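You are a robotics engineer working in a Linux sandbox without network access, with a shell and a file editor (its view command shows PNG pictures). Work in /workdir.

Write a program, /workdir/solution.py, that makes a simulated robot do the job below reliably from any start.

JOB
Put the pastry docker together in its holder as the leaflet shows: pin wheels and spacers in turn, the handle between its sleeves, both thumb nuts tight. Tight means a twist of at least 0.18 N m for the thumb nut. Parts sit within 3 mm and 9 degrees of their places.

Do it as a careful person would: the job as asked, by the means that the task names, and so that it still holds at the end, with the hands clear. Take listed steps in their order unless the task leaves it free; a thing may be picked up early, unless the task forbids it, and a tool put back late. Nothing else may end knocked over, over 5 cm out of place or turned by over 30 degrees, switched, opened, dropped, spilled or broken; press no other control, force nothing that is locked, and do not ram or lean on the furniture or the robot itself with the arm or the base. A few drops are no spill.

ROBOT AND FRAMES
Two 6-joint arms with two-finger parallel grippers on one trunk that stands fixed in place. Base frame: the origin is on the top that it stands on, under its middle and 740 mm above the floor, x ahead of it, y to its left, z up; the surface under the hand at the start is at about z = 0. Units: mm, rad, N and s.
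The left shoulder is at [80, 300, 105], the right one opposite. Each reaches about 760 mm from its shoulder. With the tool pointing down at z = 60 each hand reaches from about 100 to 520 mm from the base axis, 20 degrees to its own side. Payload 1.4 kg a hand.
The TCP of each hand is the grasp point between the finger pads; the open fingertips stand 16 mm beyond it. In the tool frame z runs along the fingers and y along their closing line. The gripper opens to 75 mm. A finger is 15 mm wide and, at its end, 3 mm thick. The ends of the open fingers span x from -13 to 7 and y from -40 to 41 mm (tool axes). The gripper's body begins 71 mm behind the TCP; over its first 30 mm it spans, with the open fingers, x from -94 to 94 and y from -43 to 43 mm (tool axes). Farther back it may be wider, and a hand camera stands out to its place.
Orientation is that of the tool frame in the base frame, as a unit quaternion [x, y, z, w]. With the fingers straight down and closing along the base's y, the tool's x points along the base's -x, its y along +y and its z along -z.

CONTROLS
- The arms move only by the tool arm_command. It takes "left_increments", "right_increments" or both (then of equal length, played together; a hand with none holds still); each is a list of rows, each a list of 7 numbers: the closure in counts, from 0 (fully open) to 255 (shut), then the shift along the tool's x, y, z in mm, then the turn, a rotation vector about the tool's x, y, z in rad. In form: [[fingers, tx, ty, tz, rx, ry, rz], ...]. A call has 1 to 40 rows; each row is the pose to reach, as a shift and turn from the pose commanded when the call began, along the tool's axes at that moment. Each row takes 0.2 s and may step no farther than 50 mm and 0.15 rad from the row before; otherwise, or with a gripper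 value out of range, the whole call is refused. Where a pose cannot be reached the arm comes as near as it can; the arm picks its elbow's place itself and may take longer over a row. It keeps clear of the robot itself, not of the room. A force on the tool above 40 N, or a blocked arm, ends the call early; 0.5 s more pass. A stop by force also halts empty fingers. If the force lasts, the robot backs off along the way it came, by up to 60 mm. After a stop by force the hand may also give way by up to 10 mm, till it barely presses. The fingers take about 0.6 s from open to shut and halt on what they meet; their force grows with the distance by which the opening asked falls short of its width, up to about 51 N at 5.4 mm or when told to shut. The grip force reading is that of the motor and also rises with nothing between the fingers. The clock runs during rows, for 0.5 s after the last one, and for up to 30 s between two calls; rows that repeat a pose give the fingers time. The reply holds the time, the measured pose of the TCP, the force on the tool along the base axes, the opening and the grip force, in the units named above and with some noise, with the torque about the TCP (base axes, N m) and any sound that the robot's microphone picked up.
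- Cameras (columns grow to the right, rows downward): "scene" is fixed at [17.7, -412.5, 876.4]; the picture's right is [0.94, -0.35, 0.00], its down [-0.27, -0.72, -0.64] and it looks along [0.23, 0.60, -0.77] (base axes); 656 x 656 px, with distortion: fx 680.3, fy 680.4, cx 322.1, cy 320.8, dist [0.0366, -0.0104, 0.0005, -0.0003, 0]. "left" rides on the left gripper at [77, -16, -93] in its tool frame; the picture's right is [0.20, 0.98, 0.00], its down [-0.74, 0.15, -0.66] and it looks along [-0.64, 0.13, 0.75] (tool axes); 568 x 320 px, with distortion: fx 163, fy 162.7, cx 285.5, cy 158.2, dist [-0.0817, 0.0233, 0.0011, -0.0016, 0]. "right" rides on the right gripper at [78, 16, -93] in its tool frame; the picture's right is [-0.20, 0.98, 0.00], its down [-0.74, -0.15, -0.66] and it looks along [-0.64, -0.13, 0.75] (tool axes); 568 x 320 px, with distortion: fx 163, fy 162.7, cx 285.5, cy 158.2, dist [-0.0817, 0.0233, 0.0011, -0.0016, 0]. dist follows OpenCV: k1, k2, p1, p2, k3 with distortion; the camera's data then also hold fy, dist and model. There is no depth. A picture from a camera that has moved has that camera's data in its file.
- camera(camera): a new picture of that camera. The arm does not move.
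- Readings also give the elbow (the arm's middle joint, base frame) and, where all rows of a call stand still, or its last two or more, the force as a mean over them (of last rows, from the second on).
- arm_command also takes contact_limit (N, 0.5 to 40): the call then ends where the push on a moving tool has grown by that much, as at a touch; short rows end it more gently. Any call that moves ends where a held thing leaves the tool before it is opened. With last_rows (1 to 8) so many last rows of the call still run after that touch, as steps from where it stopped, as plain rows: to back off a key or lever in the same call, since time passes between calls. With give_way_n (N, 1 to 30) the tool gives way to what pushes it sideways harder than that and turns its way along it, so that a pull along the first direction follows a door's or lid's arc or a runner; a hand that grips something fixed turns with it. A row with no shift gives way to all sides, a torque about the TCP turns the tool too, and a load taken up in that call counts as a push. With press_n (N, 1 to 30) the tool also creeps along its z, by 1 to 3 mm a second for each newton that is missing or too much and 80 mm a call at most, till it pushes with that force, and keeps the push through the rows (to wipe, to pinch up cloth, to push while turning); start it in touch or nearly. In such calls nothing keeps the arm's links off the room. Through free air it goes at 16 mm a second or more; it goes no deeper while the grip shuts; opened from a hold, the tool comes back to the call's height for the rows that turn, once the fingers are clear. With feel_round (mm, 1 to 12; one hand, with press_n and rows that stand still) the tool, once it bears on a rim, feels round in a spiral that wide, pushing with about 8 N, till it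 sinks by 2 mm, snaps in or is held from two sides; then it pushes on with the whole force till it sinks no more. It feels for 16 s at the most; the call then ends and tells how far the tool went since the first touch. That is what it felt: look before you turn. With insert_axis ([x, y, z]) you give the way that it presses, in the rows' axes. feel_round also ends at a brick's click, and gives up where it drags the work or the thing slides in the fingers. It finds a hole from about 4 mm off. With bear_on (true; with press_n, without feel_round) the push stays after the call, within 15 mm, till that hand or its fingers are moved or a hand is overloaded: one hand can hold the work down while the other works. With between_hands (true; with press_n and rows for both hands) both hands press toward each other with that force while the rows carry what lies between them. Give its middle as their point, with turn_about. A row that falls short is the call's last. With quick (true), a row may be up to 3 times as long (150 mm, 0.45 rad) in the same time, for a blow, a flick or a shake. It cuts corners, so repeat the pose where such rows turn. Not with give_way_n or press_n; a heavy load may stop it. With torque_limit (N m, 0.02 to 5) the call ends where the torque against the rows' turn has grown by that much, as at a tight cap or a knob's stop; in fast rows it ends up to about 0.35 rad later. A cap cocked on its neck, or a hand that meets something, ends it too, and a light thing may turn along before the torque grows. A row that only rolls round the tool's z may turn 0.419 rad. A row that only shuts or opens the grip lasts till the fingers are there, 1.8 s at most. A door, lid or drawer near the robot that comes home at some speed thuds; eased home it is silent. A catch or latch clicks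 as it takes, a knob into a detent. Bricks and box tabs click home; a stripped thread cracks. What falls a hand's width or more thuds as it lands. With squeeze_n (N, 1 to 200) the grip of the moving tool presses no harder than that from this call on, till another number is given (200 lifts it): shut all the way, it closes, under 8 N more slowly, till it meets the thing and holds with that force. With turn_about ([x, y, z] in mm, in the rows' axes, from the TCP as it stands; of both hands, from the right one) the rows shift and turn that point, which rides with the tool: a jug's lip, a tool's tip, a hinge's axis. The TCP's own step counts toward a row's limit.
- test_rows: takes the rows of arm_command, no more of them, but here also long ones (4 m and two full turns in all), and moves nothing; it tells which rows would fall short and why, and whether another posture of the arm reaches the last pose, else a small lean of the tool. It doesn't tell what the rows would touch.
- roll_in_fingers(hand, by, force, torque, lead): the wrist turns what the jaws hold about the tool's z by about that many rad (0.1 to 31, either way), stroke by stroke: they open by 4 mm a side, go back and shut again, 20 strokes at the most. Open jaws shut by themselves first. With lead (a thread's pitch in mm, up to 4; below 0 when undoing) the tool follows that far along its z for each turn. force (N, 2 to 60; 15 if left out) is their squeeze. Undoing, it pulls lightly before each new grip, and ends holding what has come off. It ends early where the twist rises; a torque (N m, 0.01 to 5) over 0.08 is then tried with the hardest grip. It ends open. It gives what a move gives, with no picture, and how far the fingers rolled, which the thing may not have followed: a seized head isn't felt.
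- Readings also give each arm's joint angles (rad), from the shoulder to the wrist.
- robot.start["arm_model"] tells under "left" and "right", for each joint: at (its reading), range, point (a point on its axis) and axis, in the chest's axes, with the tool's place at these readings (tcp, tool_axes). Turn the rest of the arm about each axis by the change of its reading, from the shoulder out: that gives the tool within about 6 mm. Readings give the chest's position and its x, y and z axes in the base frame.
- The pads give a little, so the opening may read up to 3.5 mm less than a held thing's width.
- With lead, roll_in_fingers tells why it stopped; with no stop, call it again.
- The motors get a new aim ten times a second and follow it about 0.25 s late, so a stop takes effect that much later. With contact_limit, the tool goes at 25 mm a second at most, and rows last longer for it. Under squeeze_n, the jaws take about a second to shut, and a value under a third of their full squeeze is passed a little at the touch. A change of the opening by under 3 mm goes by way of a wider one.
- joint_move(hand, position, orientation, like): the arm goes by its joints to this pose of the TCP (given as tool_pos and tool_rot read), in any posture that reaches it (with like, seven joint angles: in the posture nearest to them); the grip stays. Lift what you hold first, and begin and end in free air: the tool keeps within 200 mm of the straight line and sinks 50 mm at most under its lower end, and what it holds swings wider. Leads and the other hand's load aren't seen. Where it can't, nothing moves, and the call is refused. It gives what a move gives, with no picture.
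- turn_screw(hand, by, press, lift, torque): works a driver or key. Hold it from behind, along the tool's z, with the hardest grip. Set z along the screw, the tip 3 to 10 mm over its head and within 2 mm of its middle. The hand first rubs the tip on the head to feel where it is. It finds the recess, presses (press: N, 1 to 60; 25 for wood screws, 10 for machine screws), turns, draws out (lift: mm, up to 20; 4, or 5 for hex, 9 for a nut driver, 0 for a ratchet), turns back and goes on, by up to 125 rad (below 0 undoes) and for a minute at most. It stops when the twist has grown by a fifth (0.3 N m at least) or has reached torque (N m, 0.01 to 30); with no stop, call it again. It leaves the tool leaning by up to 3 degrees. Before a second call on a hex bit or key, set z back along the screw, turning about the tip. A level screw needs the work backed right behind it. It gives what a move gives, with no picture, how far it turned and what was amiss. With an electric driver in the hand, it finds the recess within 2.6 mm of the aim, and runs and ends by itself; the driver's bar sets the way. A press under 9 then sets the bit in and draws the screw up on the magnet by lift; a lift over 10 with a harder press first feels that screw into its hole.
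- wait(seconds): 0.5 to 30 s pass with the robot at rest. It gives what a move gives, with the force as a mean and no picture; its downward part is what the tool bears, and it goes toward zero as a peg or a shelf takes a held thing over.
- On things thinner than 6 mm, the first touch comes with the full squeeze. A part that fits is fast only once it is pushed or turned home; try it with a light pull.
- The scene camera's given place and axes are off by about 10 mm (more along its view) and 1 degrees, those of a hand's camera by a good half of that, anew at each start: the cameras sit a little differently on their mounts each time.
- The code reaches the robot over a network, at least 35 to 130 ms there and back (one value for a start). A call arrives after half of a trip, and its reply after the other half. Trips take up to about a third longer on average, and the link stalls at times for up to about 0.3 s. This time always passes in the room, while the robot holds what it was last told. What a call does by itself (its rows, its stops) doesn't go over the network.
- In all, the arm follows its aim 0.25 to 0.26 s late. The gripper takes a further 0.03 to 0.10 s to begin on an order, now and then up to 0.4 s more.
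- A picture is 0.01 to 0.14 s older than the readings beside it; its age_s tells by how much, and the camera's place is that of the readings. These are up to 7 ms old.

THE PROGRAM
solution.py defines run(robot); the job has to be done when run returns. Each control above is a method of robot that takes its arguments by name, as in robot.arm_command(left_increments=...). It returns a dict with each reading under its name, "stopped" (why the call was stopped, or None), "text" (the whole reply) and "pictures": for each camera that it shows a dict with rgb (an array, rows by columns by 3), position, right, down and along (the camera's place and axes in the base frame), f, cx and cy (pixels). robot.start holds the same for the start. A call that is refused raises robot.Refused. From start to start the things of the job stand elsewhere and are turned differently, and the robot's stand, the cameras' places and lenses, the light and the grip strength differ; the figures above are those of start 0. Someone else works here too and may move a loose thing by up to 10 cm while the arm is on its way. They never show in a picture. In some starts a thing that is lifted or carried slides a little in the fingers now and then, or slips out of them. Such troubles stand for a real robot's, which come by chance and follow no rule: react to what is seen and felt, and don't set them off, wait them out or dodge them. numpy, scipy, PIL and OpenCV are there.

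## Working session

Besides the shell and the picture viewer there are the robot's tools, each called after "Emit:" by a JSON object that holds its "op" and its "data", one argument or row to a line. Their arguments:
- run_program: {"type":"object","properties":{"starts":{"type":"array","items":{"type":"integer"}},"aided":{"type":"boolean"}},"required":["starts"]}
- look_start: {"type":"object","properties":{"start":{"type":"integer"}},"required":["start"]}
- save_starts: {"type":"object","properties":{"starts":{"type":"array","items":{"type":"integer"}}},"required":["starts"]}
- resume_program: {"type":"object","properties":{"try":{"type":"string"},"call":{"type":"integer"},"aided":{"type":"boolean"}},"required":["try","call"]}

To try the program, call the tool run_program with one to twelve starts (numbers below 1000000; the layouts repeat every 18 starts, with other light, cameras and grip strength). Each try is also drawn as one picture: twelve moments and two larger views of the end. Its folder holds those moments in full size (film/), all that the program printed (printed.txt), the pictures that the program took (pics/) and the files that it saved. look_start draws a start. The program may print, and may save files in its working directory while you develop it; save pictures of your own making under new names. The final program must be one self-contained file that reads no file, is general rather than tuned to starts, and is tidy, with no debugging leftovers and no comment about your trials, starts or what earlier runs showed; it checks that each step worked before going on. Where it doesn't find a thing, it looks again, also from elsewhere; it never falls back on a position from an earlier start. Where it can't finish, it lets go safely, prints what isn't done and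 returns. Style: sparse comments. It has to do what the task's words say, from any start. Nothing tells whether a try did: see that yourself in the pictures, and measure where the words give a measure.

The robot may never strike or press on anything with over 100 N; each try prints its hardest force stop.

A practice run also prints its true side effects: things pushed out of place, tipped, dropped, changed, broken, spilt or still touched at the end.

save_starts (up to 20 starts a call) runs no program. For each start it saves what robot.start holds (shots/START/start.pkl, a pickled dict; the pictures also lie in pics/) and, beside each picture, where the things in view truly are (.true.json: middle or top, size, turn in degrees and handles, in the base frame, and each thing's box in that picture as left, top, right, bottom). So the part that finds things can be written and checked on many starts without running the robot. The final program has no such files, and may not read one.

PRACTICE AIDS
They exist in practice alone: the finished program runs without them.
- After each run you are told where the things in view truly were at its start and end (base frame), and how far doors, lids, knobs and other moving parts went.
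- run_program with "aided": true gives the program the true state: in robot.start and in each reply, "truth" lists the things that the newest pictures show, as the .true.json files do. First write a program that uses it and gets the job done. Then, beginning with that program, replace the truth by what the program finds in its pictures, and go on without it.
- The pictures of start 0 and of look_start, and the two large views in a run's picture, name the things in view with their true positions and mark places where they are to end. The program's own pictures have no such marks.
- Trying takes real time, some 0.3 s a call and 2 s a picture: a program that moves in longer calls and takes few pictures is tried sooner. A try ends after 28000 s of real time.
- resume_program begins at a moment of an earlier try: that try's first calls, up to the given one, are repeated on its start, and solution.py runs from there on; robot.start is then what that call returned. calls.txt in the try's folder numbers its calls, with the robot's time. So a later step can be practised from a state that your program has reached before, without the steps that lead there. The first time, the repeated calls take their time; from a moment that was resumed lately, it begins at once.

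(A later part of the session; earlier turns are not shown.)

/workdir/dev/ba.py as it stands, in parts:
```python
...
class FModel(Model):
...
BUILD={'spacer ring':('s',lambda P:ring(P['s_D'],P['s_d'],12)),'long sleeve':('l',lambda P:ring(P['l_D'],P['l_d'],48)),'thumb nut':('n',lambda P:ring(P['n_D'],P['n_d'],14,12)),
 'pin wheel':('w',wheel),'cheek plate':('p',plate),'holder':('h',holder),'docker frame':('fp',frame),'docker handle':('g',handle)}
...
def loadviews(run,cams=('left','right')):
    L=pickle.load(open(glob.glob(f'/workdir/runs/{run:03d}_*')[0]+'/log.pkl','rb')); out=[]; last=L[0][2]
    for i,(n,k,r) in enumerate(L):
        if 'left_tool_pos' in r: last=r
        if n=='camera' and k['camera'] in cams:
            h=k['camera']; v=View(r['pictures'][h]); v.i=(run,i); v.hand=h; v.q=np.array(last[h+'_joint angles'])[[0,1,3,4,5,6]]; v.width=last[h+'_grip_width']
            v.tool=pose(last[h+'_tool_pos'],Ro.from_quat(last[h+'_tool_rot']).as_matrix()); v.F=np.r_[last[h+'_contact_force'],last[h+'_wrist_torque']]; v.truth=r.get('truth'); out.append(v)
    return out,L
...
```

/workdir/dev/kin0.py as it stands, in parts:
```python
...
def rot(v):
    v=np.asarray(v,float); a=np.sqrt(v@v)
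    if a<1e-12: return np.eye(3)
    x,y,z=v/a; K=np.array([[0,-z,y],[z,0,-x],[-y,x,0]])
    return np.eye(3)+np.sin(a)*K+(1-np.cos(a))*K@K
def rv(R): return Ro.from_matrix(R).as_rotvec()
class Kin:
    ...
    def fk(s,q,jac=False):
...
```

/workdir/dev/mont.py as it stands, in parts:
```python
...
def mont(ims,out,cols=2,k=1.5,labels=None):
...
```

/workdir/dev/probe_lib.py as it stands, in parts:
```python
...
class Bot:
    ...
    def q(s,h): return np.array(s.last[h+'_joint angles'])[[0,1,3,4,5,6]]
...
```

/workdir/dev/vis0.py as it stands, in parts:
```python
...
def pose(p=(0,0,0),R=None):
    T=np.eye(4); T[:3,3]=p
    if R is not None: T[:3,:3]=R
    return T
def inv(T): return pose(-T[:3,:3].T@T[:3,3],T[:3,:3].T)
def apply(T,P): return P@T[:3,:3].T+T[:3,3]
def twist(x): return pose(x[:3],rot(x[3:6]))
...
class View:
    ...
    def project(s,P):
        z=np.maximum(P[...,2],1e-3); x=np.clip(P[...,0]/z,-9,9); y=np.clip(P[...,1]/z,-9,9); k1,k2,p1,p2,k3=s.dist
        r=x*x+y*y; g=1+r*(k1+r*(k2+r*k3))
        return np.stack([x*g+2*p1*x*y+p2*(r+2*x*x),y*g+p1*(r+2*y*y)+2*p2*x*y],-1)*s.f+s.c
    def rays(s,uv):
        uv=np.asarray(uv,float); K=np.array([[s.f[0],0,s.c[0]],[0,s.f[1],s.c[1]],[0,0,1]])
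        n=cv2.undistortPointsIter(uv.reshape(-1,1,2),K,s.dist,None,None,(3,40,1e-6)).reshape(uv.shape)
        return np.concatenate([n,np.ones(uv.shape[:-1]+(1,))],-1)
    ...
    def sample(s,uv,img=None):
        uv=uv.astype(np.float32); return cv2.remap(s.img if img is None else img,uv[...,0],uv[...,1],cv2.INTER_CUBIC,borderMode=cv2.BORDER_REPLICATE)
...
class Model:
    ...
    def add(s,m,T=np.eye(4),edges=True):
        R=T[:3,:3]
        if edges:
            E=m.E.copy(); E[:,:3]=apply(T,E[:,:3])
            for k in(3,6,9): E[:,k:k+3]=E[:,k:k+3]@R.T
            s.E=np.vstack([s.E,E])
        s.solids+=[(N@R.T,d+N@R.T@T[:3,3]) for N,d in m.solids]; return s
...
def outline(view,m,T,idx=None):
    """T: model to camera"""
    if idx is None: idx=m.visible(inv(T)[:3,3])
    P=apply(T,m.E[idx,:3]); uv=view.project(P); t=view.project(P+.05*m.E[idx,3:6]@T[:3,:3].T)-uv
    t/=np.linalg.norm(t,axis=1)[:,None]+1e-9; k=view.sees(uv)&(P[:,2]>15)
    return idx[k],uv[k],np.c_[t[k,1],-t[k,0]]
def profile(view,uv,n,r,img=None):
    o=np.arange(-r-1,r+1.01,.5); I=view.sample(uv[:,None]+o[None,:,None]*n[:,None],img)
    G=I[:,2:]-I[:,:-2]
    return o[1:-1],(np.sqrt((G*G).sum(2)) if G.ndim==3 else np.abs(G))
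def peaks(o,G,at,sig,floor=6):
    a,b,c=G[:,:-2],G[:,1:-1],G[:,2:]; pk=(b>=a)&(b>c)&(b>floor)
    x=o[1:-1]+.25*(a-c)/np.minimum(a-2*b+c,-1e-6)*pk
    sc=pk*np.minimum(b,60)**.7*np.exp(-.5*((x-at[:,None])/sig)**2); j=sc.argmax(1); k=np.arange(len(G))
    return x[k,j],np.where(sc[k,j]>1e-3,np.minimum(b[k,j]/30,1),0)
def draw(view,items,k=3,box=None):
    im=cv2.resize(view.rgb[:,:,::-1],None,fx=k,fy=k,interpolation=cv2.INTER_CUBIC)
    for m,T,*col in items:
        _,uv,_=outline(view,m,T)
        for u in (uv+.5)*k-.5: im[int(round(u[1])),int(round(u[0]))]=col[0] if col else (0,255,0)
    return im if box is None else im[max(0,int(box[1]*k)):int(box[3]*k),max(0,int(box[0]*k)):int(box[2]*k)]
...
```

```bash
cd /workdir/dev; cat > ba2.py <<'EOF'
from ba import *
import time
def build(P,name,mode,rec=None):
    FModel.mode=mode; FModel.rec=[] if mode=='rec' else rec; FModel.pos=0
    m=BUILD[name][1](P); FModel.mode=None; return m,FModel.rec
def step(V,P,OBJ,r,shape=True,P0=None,fixed=()):
    keys=[k for k in P if k not in fixed] if shape else []
    M={};dM={}
    for n in {o[0] for o in OBJ}:
        M[n],rec=build(P,n,'rec'); dM[n]={}
        for j,k in enumerate(keys):
            if k[0] in BUILD[n][0]:
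                d=(build({**P,k:P[k]+.01},n,'play',rec)[0].E[:,:3]-M[n].E[:,:3])/.01
                if np.abs(d).max()>0: dM[n][j]=d
    W=Model(); own=[]; loc=[]
    for j,(n,T,_) in enumerate(OBJ): W.add(M[n],T); own+=[j]*len(M[n].E); loc+=list(range(len(M[n].E)))
    own=np.array(own); loc=np.array(loc); ng=len(keys)+6*len(OBJ)+2; N=ng+6*len(V); H=np.zeros((N,N)); g=np.zeros(N); st=[]
    for a,v in enumerate(V):
        T=inv(v.est); idx,uv,n=outline(v,W,T); Pc=apply(T,W.E[idx,:3]); k=(np.linalg.norm(Pc,axis=1)<330)&(np.abs(uv[:,0]-284)<230); idx,uv,n,Pc=idx[k],uv[k],n[k],Pc[k]
        if len(idx)>10:
            o,G=profile(v,uv,n,np.ceil(r*1.5)); d,w=peaks(o,G,np.zeros(len(idx)),r*.7,10); w=w/(1+(d/(r*.35))**2)**2/.6**2
            I=v.sample(uv[:,None]+(d[:,None]+[-1,1])[...,None]*n[:,None]).sum(2); pol=np.sign(I[:,0]-I[:,1])
            Jp=np.array([((v.project(Pc+e)-uv)*n).sum(1)/.01 for e in np.eye(3)*.01]).T
            J=np.zeros((len(idx),ng+6)); J[:,ng:ng+3]=-Jp; J[:,ng+3:]=-np.cross(Pc,Jp); Jw=Jp@T[:3,:3]
            hb=ng-2+(v.hand=='right'); J[:,hb]=pol; d=d-pol*BIAS[v.hand]
            for j,(nm,To,_) in enumerate(OBJ):
                k=own[idx]==j
                if not k.any(): continue
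                Jl=Jw[k]@To[:3,:3]; c=len(keys)+6*j; J[k,c:c+3]=Jl; J[k,c+3:c+6]=np.cross(M[nm].E[loc[idx[k]],:3],Jl)
                for c,dd in dM[nm].items(): J[k,c]=(Jl*dd[loc[idx[k]]]).sum(1)
            ii=np.r_[:ng,ng+6*a:ng+6*a+6]; H[np.ix_(ii,ii)]+=J.T@(J*w[:,None]); g[ii]+=J.T@(w*d); st.append(np.median(np.abs(d[w>0]))); v.n=w.sum()
        else: v.n=0
        E=inv(v.prior)@v.est; x=np.r_[E[:3,3],rv(E[:3,:3])]; ww=1/np.r_[[4]*3,[.02]*3]**2; s=slice(ng+6*a,ng+6*a+6); H[s,s]+=np.diag(ww); g[s]-=ww*x
    for j,k in enumerate(keys): H[j,j]+=1/2**2; g[j]-=(P[k]-P0[k])/2**2
    for j,(n,T,T0) in enumerate(OBJ):
        E=inv(T0)@T; x=np.r_[E[:3,3],rv(E[:3,:3])]; sg=np.r_[.05,.05,.001,1e-5,1e-5,.2]
        if n in('holder','docker handle'): sg[:2]=5
        if n=='docker frame': sg=np.r_[.05,.1,2,.01,.01,.01]
        s=slice(len(keys)+6*j,len(keys)+6*j+6); H[s,s]+=np.diag(1/sg**2); g[s]-=x/sg**2
    H[ng-2,ng-2]+=1e-2 if shape else 1e9; H[ng-1,ng-1]+=1e-2 if shape else 1e9
    x=np.linalg.solve(H,g)
    for j,k in enumerate(keys): P[k]+=x[j]
    for j,o in enumerate(OBJ): o[1]=o[1]@twist(x[len(keys)+6*j:][:6])
    BIAS['left']+=x[ng-2]; BIAS['right']+=x[ng-1]
    C=np.linalg.inv(H)
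    for a,v in enumerate(V): v.est=v.est@twist(x[ng+6*a:][:6]); v.info=H[ng+6*a:ng+6*a+6,ng+6*a:ng+6*a+6].copy()
    print(r,np.mean(st),BIAS,flush=True); return W
BIAS={'left':0.,'right':0.}
if __name__=='__main__':
    V,P,OBJ=pickle.load(open('ba0.pkl','rb')); P0=dict(P)
    for r in(5,4,3,3): step(V,P,OBJ,r,False)
    for r in(3,3,3,2,2,2,2,1.5,1.5,1.5,1.5,1.5): W=step(V,P,OBJ,r,True,P0)
    print({k:round(float(x),2) for k,x in P.items()})
    for n,T,T0 in OBJ: print(n,T[:3,3],(inv(T0)@T)[:3,3],np.degrees(rv((inv(T0)@T)[:3,:3])))
    pickle.dump((V,P,OBJ),open('ba1.pkl','wb'))
    ims=[draw(v,[(W,inv(v.est))],3,(130,0,450,200)) for v in V if v.i in[(5,44),(5,80),(5,128),(5,152),(5,168),(4,32)]]
    mont(ims,'../v/a.png',2,1)
EOF
time python3 ba2.py
```

```text
5 1.3623040724894964 {'left': np.float64(7.094436789421542e-06), 'right': np.float64(5.554028035765836e-06)}
4 0.9730126104803347 {'left': np.float64(1.3779446873212957e-05), 'right': np.float64(1.2241569038378589e-05)}
3 0.7676415336176978 {'left': np.float64(1.9106605716450744e-05), 'right': np.float64(1.8781971874307593e-05)}
3 0.7097098429780307 {'left': np.float64(2.4835511316134434e-05), 'right': np.float64(2.578399624876317e-05)}
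3 0.664558760563696 {'left': np.float64(0.0457165846825734), 'right': np.float64(0.00915509465332105)}
3 0.5651523414870214 {'left': np.float64(0.044798962231231726), 'right': np.float64(-0.006702658803965958)}
3 0.5065326934336791 {'left': np.float64(0.04475444096352487), 'right': np.float64(-0.014512887659302729)}
2 0.40602140136324943 {'left': np.float64(0.04184563683801144), 'right': np.float64(-0.00869211229477735)}
2 0.38902659872797524 {'left': np.float64(0.044554956081380576), 'right': np.float64(-0.0066496211678928295)}
2 0.37684676177932547 {'left': np.float64(0.047256795898046565), 'right': np.float64(-0.004592109002808846)}
2 0.3696570193090487 {'left': np.float64(0.051174526618575605), 'right': np.float64(-0.0017359564424653598)}
1.5 0.3598983129065275 {'left': np.float64(0.04971515820910109), 'right': np.float64(0.004254171925249987)}
1.5 0.35498004452237614 {'left': np.float64(0.05396031539909943), 'right': np.float64(0.007601523696028354)}
1.5 0.3498462381893447 {'left': np.float64(0.057134131886106554), 'right': np.float64(0.010830509799870299)}
1.5 0.3455494203688207 {'left': np.float64(0.05985636600875073), 'right': np.float64(0.013484891003435789)}
1.5 0.3431100688054608 {'left': np.float64(0.06123246647307049), 'right': np.float64(0.015178667945055438)}
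{'s_D': 21.5, 's_d': 11.47, 'l_D': 22.41, 'l_d': 15.94, 'n_D': 25.39, 'n_d': 7.25, 'w_D': 33.96, 'w_d': 11.03, 'w_z': 3.56, 'w_p0': 4.21, 'w_p1': 2.67, 'w_R': 26.23, 'p_r': 8.59, 'p_d': 6.55, 'p_s': 56.08, 'h_L': 119.88, 'h_W': 56.13, 'h_r': 8.27, 'h_H': 21.75, 'h_t': 0.47, 'h_d1': 16.86, 'h_d2': 12.78, 'h_s': 55.98, 'h_o': -0.05, 'h_oy': 0.04, 'h_tL': 159.83, 'h_tW': 20.12, 'f_s': 54.25, 'f_d': 8.61, 'f_a': 9.58, 'f_l': 127.25, 'f_sd': 5.39, 'f_top': 142.5, 'f_d1': 13.47, 'f_d2': 10.9, 'f_fl': 10.67, 'f_k': 0.68, 'f_bot': 14.88, 'g_a': 22.42, 'g_b': 22.55, 'g_h': 24.16, 'g_d': 11.32, 'g_z': 12.43, 'g_x1': 26.0, 'g_x2': 40.49, 'g_x3': 88.73, 'g_x4': 122.36, 'g_x5': 130.31, 'g_d0': 15.47, 'g_d1': 15.61, 'g_d2': 22.88, 'g_d3': 24.78, 'g_d4': 24.64, 'g_d5': 17.61}
docker frame [ 436.96 -265.11   23.87] [0.04 0.13 1.11] [ 0.03 -0.27  0.55]
pin wheel [263.29 104.92   0.  ] [-0.15 -0.26  0.  ] [ 0.    0.   -0.41]
spacer ring [152.1   51.91  -0.  ] [ 0.03 -0.13 -0.  ] [  0.     0.   -11.12]
pin wheel [263.2  195.13   0.  ] [ 0.04 -0.23  0.  ] [ 0.    0.   -0.29]
spacer ring [211.56 -23.14  -0.  ] [-0.02 -0.46 -0.  ] [0.  0.  2.4]
pin wheel [183.   323.01   0.  ] [ 0.01 -0.01  0.  ] [-0.    0.    0.48]
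spacer ring [122.04 121.87  -0.  ] [-0.11 -0.08 -0.  ] [ 0.   -0.   -5.81]
pin wheel [377.87 257.19  -0.  ] [ 0.17  0.15 -0.  ] [-0.    0.   -0.16]
spacer ring [452.04 134.13  -0.  ] [-0.01 -0.14 -0.  ] [ 0.   0.  -7.5]
pin wheel [360.95 157.06   0.  ] [ 0.05 -0.06  0.  ] [0.   0.   0.31]
long sleeve [378.76 -50.19  -0.  ] [-0.23  0.2  -0.  ] [-0.   -0.   -2.45]
long sleeve [ 460.   -166.17    0.  ] [-0.05 -0.16  0.  ] [ 0.   -0.   -2.45]
docker handle [ 285.98 -310.2     0.  ] [-0.41  0.19  0.  ] [-0.   -0.   -0.18]
cheek plate [372.1   31.99  13.  ] [-0.02  0.1  -0.  ] [ 0.   -0.   -0.52]
thumb nut [450.03 -93.88  -0.  ] [ 0.12  0.01 -0.  ] [-0.    0.    1.24]
thumb nut [328.19 -74.8   -0.  ] [ 0.04 -0.27 -0.  ] [ 0.   -0.    0.09]
holder [280.93 -30.     0.  ] [1.   3.93 0.  ] [ 0.   -0.    0.06]
real	7m7.139s
user	12m20.268s
sys	0m8.342s
```

View /workdir/v/a.png

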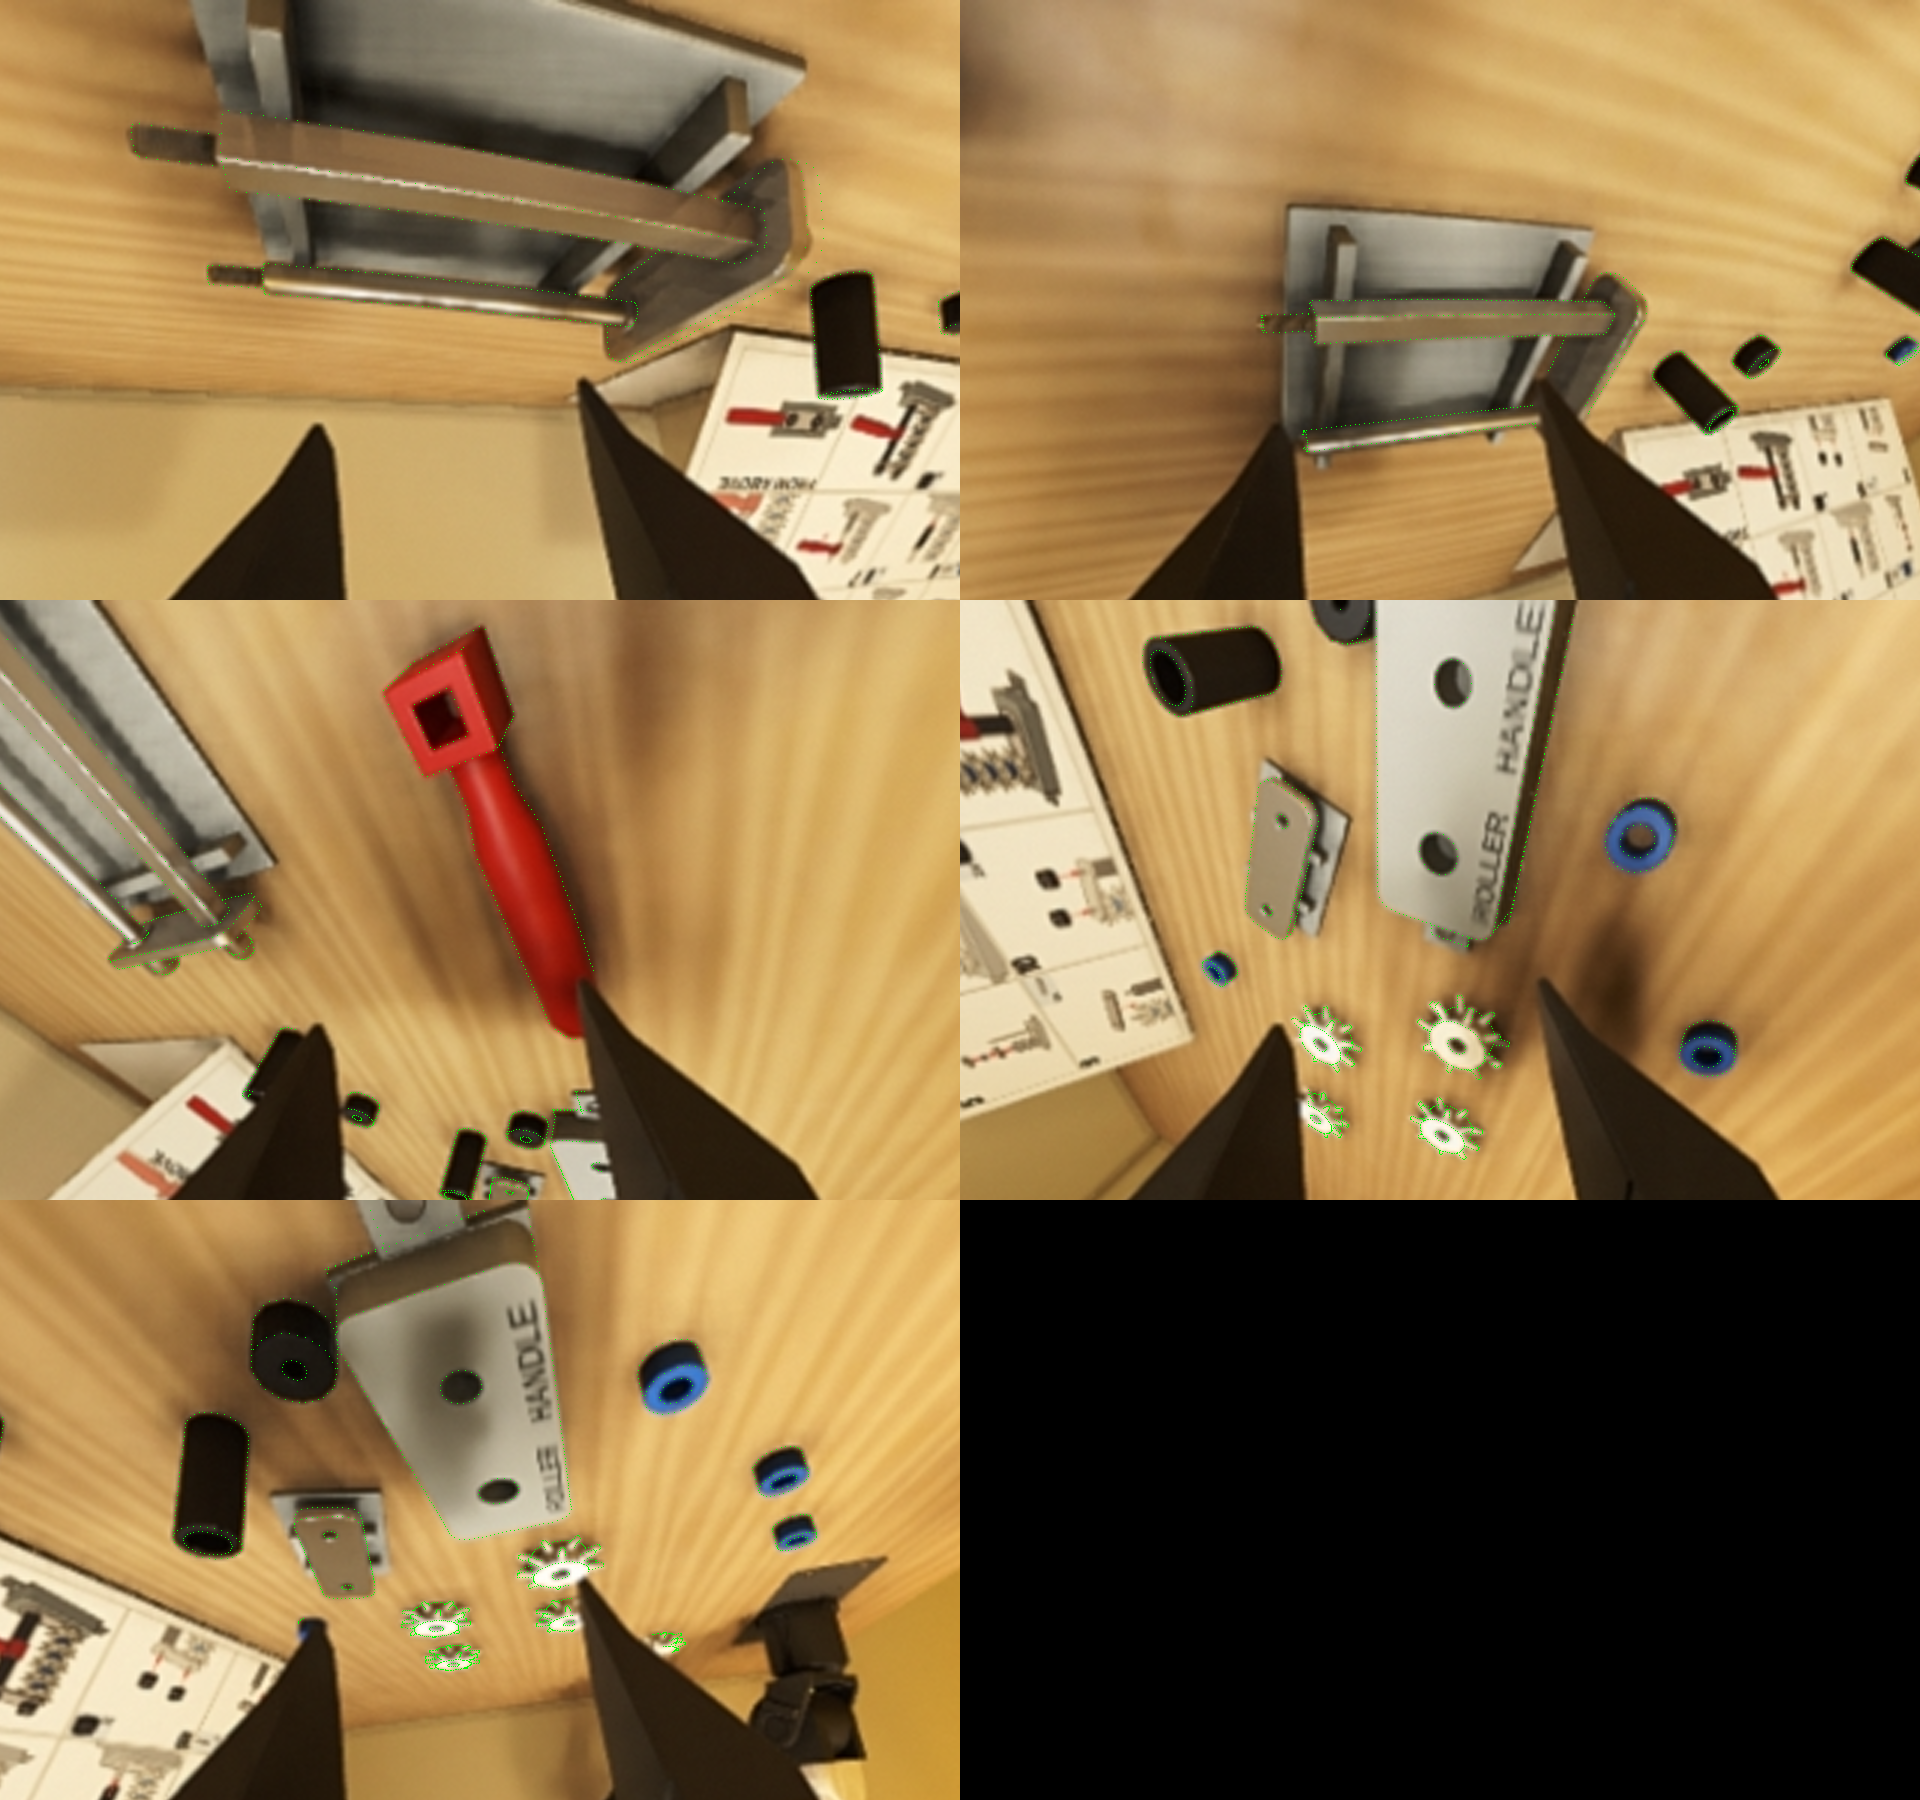

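```bash
cd /workdir/dev; cat > cal3.py <<'EOF'
import os; os.environ['OMP_NUM_THREADS']='1'; os.environ['OPENBLAS_NUM_THREADS']='1'
from ba import *
from scipy.optimize import least_squares
V,P,OBJ=pickle.load(open('ba1.pkl','rb'))
LL={r:pickle.load(open(glob.glob(f'/workdir/runs/{r:03d}_*')[0]+'/log.pkl','rb')) for r in(4,5)}
S=LL[4][0][2]; K={h:Kin(S['arm_model'][h],np.array([0,0,105.])) for h in('left','right')}
def grav(K,q):
    R=np.eye(3);t=np.zeros(3);Pp=[];A=[]
    for i in range(6):
        Pp.append(R@K.pt[i]+t);A.append(R@K.ax[i]); Ri=rot(K.ax[i]*(q[i]-K.q0[i])); t=t+R@(K.pt[i]-Ri@K.pt[i]); R=R@Ri
    p=R@K.tcp+t; c=[Pp[1],(Pp[1]+Pp[2])/2,(Pp[2]+Pp[3])/2,Pp[4],Pp[5],(Pp[5]+p)/2]; m=[0,1.4,1.,.45,.35,.7]
    return np.array([sum(A[i]@np.cross(c[j]-Pp[i],[0,0,-9.81*m[j]]) for j in range(i,6)) for i in range(6)])/1000
for h in K:
    W=[v for v in V if v.hand==h and v.n>250]
    for v in W:
        L=LL[v.i[0]]; qs=[np.array(r[h+'_joint angles'])[[0,1,3,4,5,6]] for n,k,r in L[:v.i[1]] if 'left_tool_pos' in r]
        v.dq=np.tanh((qs[-1]-qs[-2])/.005); v.g=grav(K[h],v.q); v.A=pose(*K[h].fk(v.q)); v.Ai=inv(v.A)@v.T
    M0=np.mean([v.Ai for v in W],0); u,_,vt=np.linalg.svd(M0[:3,:3]); M0[:3,:3]=u@vt
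    def err(v,x,use):
        dq=x[:6]+use[0]*x[12:18]*v.g+use[1]*x[18:24]*v.dq+use[2]*x[24:30]*np.tanh(v.g/.03)
        E=inv(v.est)@(twist(x[30:36]*use[3])@pose(*K[h].fk(v.q+dq))@(v.Ai if use[4] else M0)@twist(x[6:12])); return np.r_[E[:3,3],rv(E[:3,:3])]
    sg=np.r_[[.1]*6,[10]*3,[.05]*3,[.02]*18,[3]*3,[.01]*3]
    for use in[(0,0,0,0,1),(0,0,0,0,0),(1,0,0,0,1),(1,1,0,0,1),(1,0,1,0,1),(1,1,1,1,1)]:
        r=least_squares(lambda x:np.r_[np.concatenate([err(v,x,use)/np.r_[[1]*3,[.005]*3] for v in W]),x/sg],np.zeros(36),x_scale=sg,loss='soft_l1',max_nfev=15); x=r.x
        e=np.array([err(v,x,use) for v in W]); print(h,len(W),use,'mad',np.median(np.abs(e[:,:3]),0)*1.48,np.degrees(np.median(np.abs(e[:,3:]),0))*1.48)
        print('    off',np.degrees(x[:6]),'mount',x[6:9],np.degrees(x[9:12]),'comp',np.degrees(x[12:18]),'\n    bl',np.degrees(x[18:24]),'gbl',np.degrees(x[24:30]),x[30:33],np.degrees(x[33:]))
    print('g',np.mean([v.g for v in W],0),np.std([v.g for v in W],0))
    for a,b in zip(W,W[1:]):
        if np.abs(a.q-b.q).max()<.02:
            f=lambda A,B:np.r_[B[:3,3]-A[:3,3],np.degrees(rv(B[:3,:3]@A[:3,:3].T))]
            print(a.i,b.i,'read',f(a.T,b.T),'true-read',f(a.est,b.est)-f(a.T,b.T))
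EOF
time python3 cal3.py
```

```text
left 60 (0, 0, 0, 0, 1) mad [2.16 1.28 1.04] [0.39 0.29 0.35]
    off [-0.16  0.63 -0.66  1.97  1.8  -2.77] mount [6.03 0.56 1.03] [-0.36  0.16  0.58] comp [0. 0. 0. 0. 0. 0.] 
    bl [0. 0. 0. 0. 0. 0.] gbl [0. 0. 0. 0. 0. 0.] [0. 0. 0.] [0. 0. 0.]
left 60 (0, 0, 0, 0, 0) mad [2.11 1.13 1.15] [0.38 0.29 0.3 ]
    off [-0.04  0.63 -0.57  1.91  1.82 -3.17] mount [5.64 0.84 0.87] [-0.36  0.51  0.2 ] comp [0. 0. 0. 0. 0. 0.] 
    bl [0. 0. 0. 0. 0. 0.] gbl [0. 0. 0. 0. 0. 0.] [0. 0. 0.] [0. 0. 0.]
left 60 (1, 0, 0, 0, 1) mad [2.07 1.36 1.2 ] [0.35 0.28 0.34]
    off [-0.18  1.05 -2.32  2.1   1.77 -2.94] mount [5.66 0.55 0.61] [-0.41  0.3   0.48] comp [-0.   -0.05  0.29 -0.28 -0.06 -0.1 ] 
    bl [0. 0. 0. 0. 0. 0.] gbl [0. 0. 0. 0. 0. 0.] [0. 0. 0.] [0. 0. 0.]
left 60 (1, 1, 0, 0, 1) mad [2.05 1.34 1.13] [0.35 0.27 0.34]
    off [-0.16  1.08 -2.16  2.03  1.78 -2.98] mount [5.58 0.65 0.4 ] [-0.41  0.32  0.45] comp [-0.   -0.05  0.27 -0.23  0.08 -0.18] 
    bl [-0.04 -0.    0.01  0.04  0.05 -0.04] gbl [0. 0. 0. 0. 0. 0.] [0. 0. 0.] [0. 0. 0.]
left 60 (1, 0, 1, 0, 1) mad [2.02 1.36 1.2 ] [0.34 0.29 0.33]
    off [-0.18  1.01 -2.22  2.16  1.77 -2.94] mount [5.64 0.55 0.6 ] [-0.4   0.3   0.48] comp [-0.   -0.05  0.29 -0.26 -0.12 -0.04] 
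    bl [ 0.  0. -0.  0. -0. -0.] gbl [ 0.    0.04 -0.08 -0.08  0.01 -0.01] [0. 0. 0.] [0. 0. 0.]
left 60 (1, 1, 1, 1, 1) mad [2.17 1.07 1.24] [0.26 0.26 0.23]
    off [-0.96  1.53 -2.37  1.67  0.85 -3.34] mount [ 6.42 -1.41  1.5 ] [-0.38  0.41  0.25] comp [-0.   -0.07  0.43 -0.17 -0.15  0.17] 
    bl [-0.02  0.02  0.01  0.04  0.04 -0.01] gbl [ 0.    0.06 -0.09  0.17  0.13  0.04] [ 1.66 -1.02  0.79] [ 0.09 -1.3  -0.37]
g [ 0.    6.25  5.43  0.57 -0.02  0.01] [0.   2.48 0.3  0.28 0.13 0.03]
(4, 12) (4, 15) read [ 1.6   0.8  -0.5  -0.32 -0.   -0.27] true-read [ 0.57 -0.94  0.5   0.25  0.13  0.26]
(4, 15) (4, 18) read [-0.2   0.4  -0.2   0.31  0.03  0.22] true-read [-0.62  1.27 -0.82 -0.34 -0.13 -0.3 ]
(4, 28) (4, 31) read [ 0.5   0.7   0.5   0.07  0.06 -0.25] true-read [-0.08  7.87  0.07 -1.54 -0.39 -0.91]
(4, 31) (4, 34) read [-0.2   1.1   0.4   0.14 -0.06  0.19] true-read [ 1.73 -4.94  1.57  0.92  0.78  0.83]
(4, 44) (4, 47) read [ 1.7   1.4  -0.1   0.18  0.02 -0.2 ] true-read [ 0.29  0.09 -0.01 -0.05  0.02 -0.02]
(4, 47) (4, 50) read [-2.2  -0.3  -0.2   0.1  -0.44  0.1 ] true-read [ 4.81 11.88 -5.02 -2.55  0.94 -0.72]
(4, 60) (4, 63) read [ 0.5  -0.5  -0.2  -0.16  0.08 -0.32] true-read [ 0.57  0.83 -0.07 -0.05  0.09  0.14]
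(4, 63) (4, 66) read [-1.1   0.1   0.1   0.07 -0.15  0.28] true-read [-0.85 -0.97  0.29 -0.02 -0.09 -0.21]
(4, 76) (4, 79) read [ 0.7  -1.5   1.9   0.    0.24 -0.29] true-read [ 0.07  0.37 -0.26 -0.09  0.04  0.  ]
(4, 79) (4, 82) read [-1.2  -0.4  -0.9   0.34 -0.09  0.25] true-read [-1.61 -0.66 -0.44 -0.03 -0.13 -0.28]
(4, 92) (4, 95) read [-0.2   1.2   0.1  -0.08  0.31 -0.06] true-read [ 1.36  1.24 -0.42 -0.13  0.04  0.25]
(4, 95) (4, 98) read [ 0.1   0.9  -1.3   0.34  0.05  0.27] true-read [-2.08 -1.09 -0.76  0.08 -0.19 -0.25]
(4, 108) (4, 111) read [ 1.1  -0.2  -0.4   0.18  0.46  0.04] true-read [ 3.17 -0.09 -1.25 -0.12  0.77 -0.1 ]
(4, 111) (4, 114) read [-0.5   0.1   1.4  -0.12 -0.36  0.16] true-read [-3.26 -0.15  0.45  0.03 -0.71 -0.17]
(4, 124) (4, 127) read [-2.2   0.8  -0.2   0.13  0.1  -0.  ] true-read [-0.02 -0.14 -0.61  0.05 -0.03 -0.02]
(4, 127) (4, 130) read [ 1.1  -1.8   1.   -0.1  -0.33  0.31] true-read [-1.29 -0.47  0.55 -0.02 -0.07 -0.24]
(4, 140) (4, 143) read [ 0.    0.8   1.7   0.07 -0.06 -0.25] true-read [0.85 0.57 0.14 0.01 0.1  0.09]
(4, 143) (4, 146) read [-0.6  -0.9  -0.4   0.29 -0.08  0.29] true-read [-0.55 -0.97  0.03  0.07 -0.07 -0.23]
right 106 (0, 0, 0, 0, 1) mad [1.99 1.85 1.78] [0.57 0.29 0.33]
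    off [ 0.83  0.24  0.14 -0.91  0.41  7.41] mount [-17.7    8.41  -8.51] [ 0.06  7.62 -8.95] comp [0. 0. 0. 0. 0. 0.] 
    bl [0. 0. 0. 0. 0. 0.] gbl [0. 0. 0. 0. 0. 0.] [0. 0. 0.] [0. 0. 0.]
right 106 (0, 0, 0, 0, 0) mad [1.67 1.79 1.5 ] [0.56 0.29 0.3 ]
    off [ 0.65  0.14  0.25 -0.92  0.35 -2.95] mount [  4.98   6.4  -10.25] [ 0.06  0.93 -1.27] comp [0. 0. 0. 0. 0. 0.] 
    bl [0. 0. 0. 0. 0. 0.] gbl [0. 0. 0. 0. 0. 0.] [0. 0. 0.] [0. 0. 0.]
right 106 (1, 0, 0, 0, 1) mad [1.91 2.03 1.72] [0.5  0.24 0.32]
    off [ 0.83 -0.01 -0.77 -0.89  0.43  5.59] mount [-13.8    7.58  -8.67] [ 0.13  6.43 -7.57] comp [ 0.    0.02  0.16  0.07  0.43 -0.84] 
    bl [0. 0. 0. 0. 0. 0.] gbl [0. 0. 0. 0. 0. 0.] [0. 0. 0.] [0. 0. 0.]
right 106 (1, 1, 0, 0, 1) mad [1.85 1.96 1.65] [0.5  0.2  0.33]
    off [ 0.84 -0.01 -0.63 -0.89  0.45  7.39] mount [-17.62   8.19  -8.15] [ 0.12  7.61 -8.92] comp [-0.    0.03  0.13  0.1   0.33 -0.91] 
    bl [-0.11 -0.01  0.03  0.01 -0.11  0.  ] gbl [0. 0. 0. 0. 0. 0.] [0. 0. 0.] [0. 0. 0.]
right 106 (1, 0, 1, 0, 1) mad [1.93 2.01 1.81] [0.48 0.24 0.32]
    off [ 0.84 -0.   -0.71 -0.97  0.42  5.61] mount [-13.86   7.63  -8.68] [ 0.11  6.43 -7.59] comp [ 0.    0.02  0.16  0.01  0.23 -0.88] 
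    bl [-0.  0. -0.  0.  0.  0.] gbl [-0.   -0.   -0.03  0.11  0.04  0.  ] [0. 0. 0.] [0. 0. 0.]
right 106 (1, 1, 1, 1, 1) mad [0.61 0.79 0.51] [0.21 0.13 0.14]
    off [ 0.16  1.03 -0.97 -1.06 -0.14 -2.91] mount [ 2.02  4.56 -8.55] [ 0.15  1.34 -1.47] comp [ 0.   -0.    0.19  0.11  0.96 -0.27] 
    bl [-0.11 -0.03  0.    0.01 -0.1  -0.02] gbl [ 0.    0.04 -0.04  0.13  0.    0.04] [-1.22  3.05  1.4 ] [ 0.13 -1.08 -0.13]
g [ 0.    6.55  5.48  0.63 -0.02  0.01] [0.   2.26 0.33 0.36 0.19 0.04]
(4, 158) (4, 161) read [ 0.7   1.3  -1.6  -0.27  0.3   0.37] true-read [ 0.71 -0.3  -0.34 -0.12  0.16 -0.16]
(4, 161) (4, 164) read [-0.4  -0.4   2.1   0.19 -0.32  0.22] true-read [-0.05 -0.74  0.33  0.1  -0.11 -0.04]
(4, 174) (4, 177) read [-0.8   1.5   0.    0.05  0.05 -0.08] true-read [ 0.69 -0.17  0.07 -0.04 -0.   -0.32]
(4, 177) (4, 180) read [-2.   -0.5   1.    0.01  0.   -0.18] true-read [-0.89  0.32  0.33  0.04  0.08  0.29]
(4, 190) (4, 193) read [ 2.    0.2   0.7  -0.03 -0.14  0.12] true-read [-0.28 -0.55 -0.17  0.12 -0.06  0.1 ]
(4, 193) (4, 196) read [-0.4  -0.3   1.1  -0.1  -0.02 -0.07] true-read [-0.6   0.6   0.3  -0.02  0.01  0.22]
(4, 206) (4, 209) read [ 0.7  -0.5   1.3   0.05  0.06 -0.1 ] true-read [ 0.91  0.17  0.04 -0.02  0.01 -0.11]
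(4, 209) (4, 212) read [-0.3  -0.4  -0.6   0.28 -0.19 -0.07] true-read [-0.76 -0.59  0.14  0.12 -0.04  0.02]
(4, 222) (4, 225) read [-0.1  -0.8   0.1  -0.15  0.24  0.01] true-read [-0.15  0.6   0.01 -0.07  0.06  0.06]
(4, 225) (4, 228) read [-1.2   1.9  -0.1   0.32 -0.2   0.06] true-read [ 0.86 -1.14  0.07  0.09 -0.02 -0.12]
(4, 238) (4, 241) read [ 0.8  -1.1  -0.4  -0.29  0.19 -0.01] true-read [ 0.2  -0.52 -0.71  0.04 -0.08 -0.08]
(4, 241) (4, 244) read [ 1.3  -0.1  -0.8   0.23 -0.21 -0.1 ] true-read [-0.45  0.28  0.22  0.03 -0.02  0.14]
(4, 254) (4, 257) read [ 0.5   1.1  -2.8  -0.22  0.28  0.04] true-read [ 0.5   0.69 -0.18 -0.21  0.09 -0.07]
(4, 257) (4, 260) read [-0.2   0.3   0.5   0.34 -0.16 -0.18] true-read [-0.89  0.25  0.53  0.1   0.1   0.22]
(4, 270) (4, 273) read [ 0.3  -2.5   0.8  -0.37  0.1   0.32] true-read [ 0.04 -0.4  -0.49  0.01 -0.09 -0.01]
(4, 273) (4, 276) read [ 0.7   1.1   1.7   0.19 -0.22  0.13] true-read [-0.06 -0.59 -0.13  0.03 -0.08 -0.22]
(4, 286) (4, 289) read [ 1.5   0.8  -2.8  -0.24 -0.04  0.24] true-read [ 0.76 -0.45  0.12 -0.03  0.   -0.1 ]
(4, 289) (4, 292) read [-0.9   1.    0.3   0.45 -0.16 -0.24] true-read [-1.9   0.28 -0.21  0.11 -0.05  0.23]
real	6m6.938s
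user	6m4.335s
sys	0m0.989s
```

```bash
cd /workdir; python3 -c "
import cv2,numpy as np,sys
sys.path.insert(0,'dev')
from mont import mont
ims=[]
for n in ['005_left','006_right','019_left','020_right','028_left','029_right']:
    im=cv2.imread(f'runs/005_start12/pics/{n}.png')[115:290,130:440]
    ims.append((255*(im/255.)**.45).astype(np.uint8))
mont(ims,'v/a.png',2,3)
"
```

```text
(no output)
```

View /workdir/v/a.png

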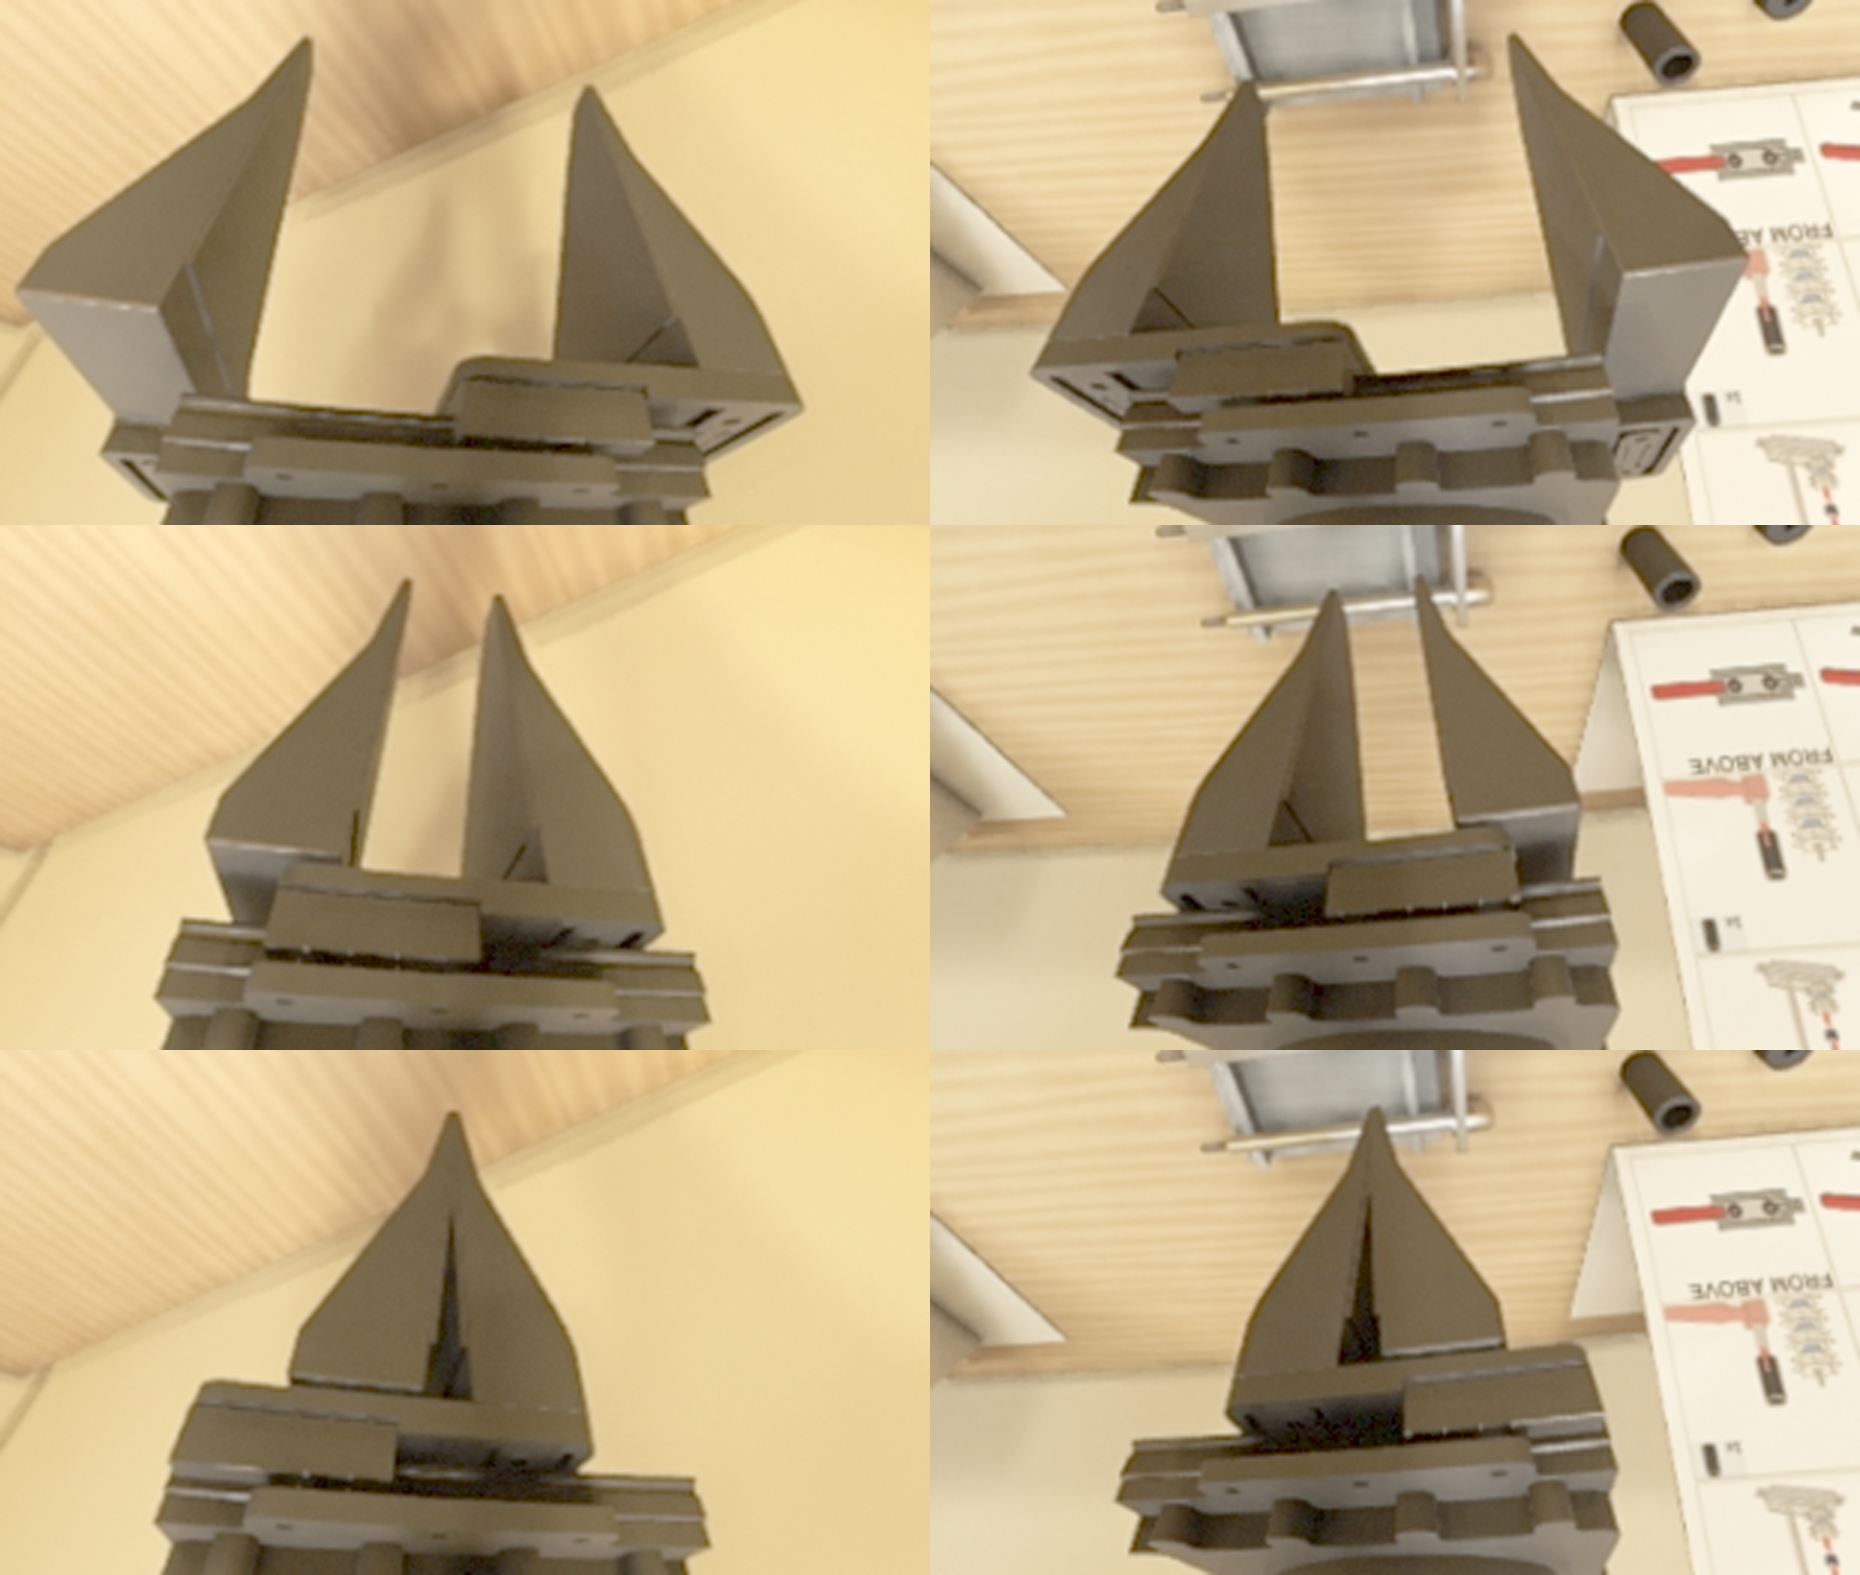

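```bash
cd /workdir/dev; cat > fing0.py <<'EOF'
from ba import *
V,L=loadviews(5,('right',)); V=V[:7]; print([v.width for v in V])
M=np.mean([inv(v.tool)@v.T for v in V],0)@twist(np.r_[4.5,5.5,-9.5,np.radians([.1,1.1,-1.4])]); print(M)
def px(X,Y,row): return np.array([130+(X-930+.5)/3-.5,115+(Y-525*row+.5)/3-.5])
W=[V[0].width,V[3].width,V[5].width]
def tri(obs,s):
    A=np.zeros((3,3));b=np.zeros(3)
    for row,X,Y in obs:
        d=M[:3,:3]@V[0].rays(px(X,Y,row)[None])[0]; d/=np.linalg.norm(d); c=M[:3,3]-[0,s*W[row]/2,0]; Q=np.eye(3)-np.outer(d,d); A+=Q;b+=Q@c
    return np.linalg.solve(A,b)
print('tip+',tri([(0,1513,35),(1,1420,577),(2,1378,1108)],1))
print('tip-',tri([(0,1248,82),(1,1333,591),(2,1373,1108)],-1))
print('kink+',tri([(0,1553,88),(1,1447,637),(2,1398,1172)],1))
print('kink-',tri([(0,1213,142),(1,1306,648),(2,1350,1170)],-1))
print('sh+',tri([(0,1730,222),(1,1571,768),(2,1498,1302)],1))
print('sh-',tri([(0,1090,268),(1,1197,785),(2,1252,1318)],-1))
print('corner+',tri([(0,1748,258),(1,1579,803),(2,1503,1338)],1))
print('cornerin+',tri([(0,1625,274),(1,1460,815),(2,1380,1352)],1))
print('base-',tri([(0,1032,373),(1,1161,890),(2,1227,1413)],-1))
EOF
python3 fing0.py
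```

```text
[75.0, 57.0, 40.0, 22.0, 9.8, 0.2, 74.8]
[[  -0.18   -0.74   -0.65   78.21]
 [   0.98   -0.13   -0.11   19.68]
 [  -0.     -0.66    0.76 -104.15]
 [   0.      0.      0.      1.  ]]
tip+ [ 6.52  1.66 12.23]
tip- [ 5.59 -0.32 12.55]
kink+ [  4.58   6.81 -12.86]
kink- [ 2.47 -6.11 -8.91]
sh+ [  9.13  24.48 -56.93]
sh- [  1.63 -23.81 -47.7 ]
corner+ [  8.54  24.26 -63.22]
cornerin+ [  9.61   5.3  -63.99]
base- [  4.32 -22.12 -69.99]
```

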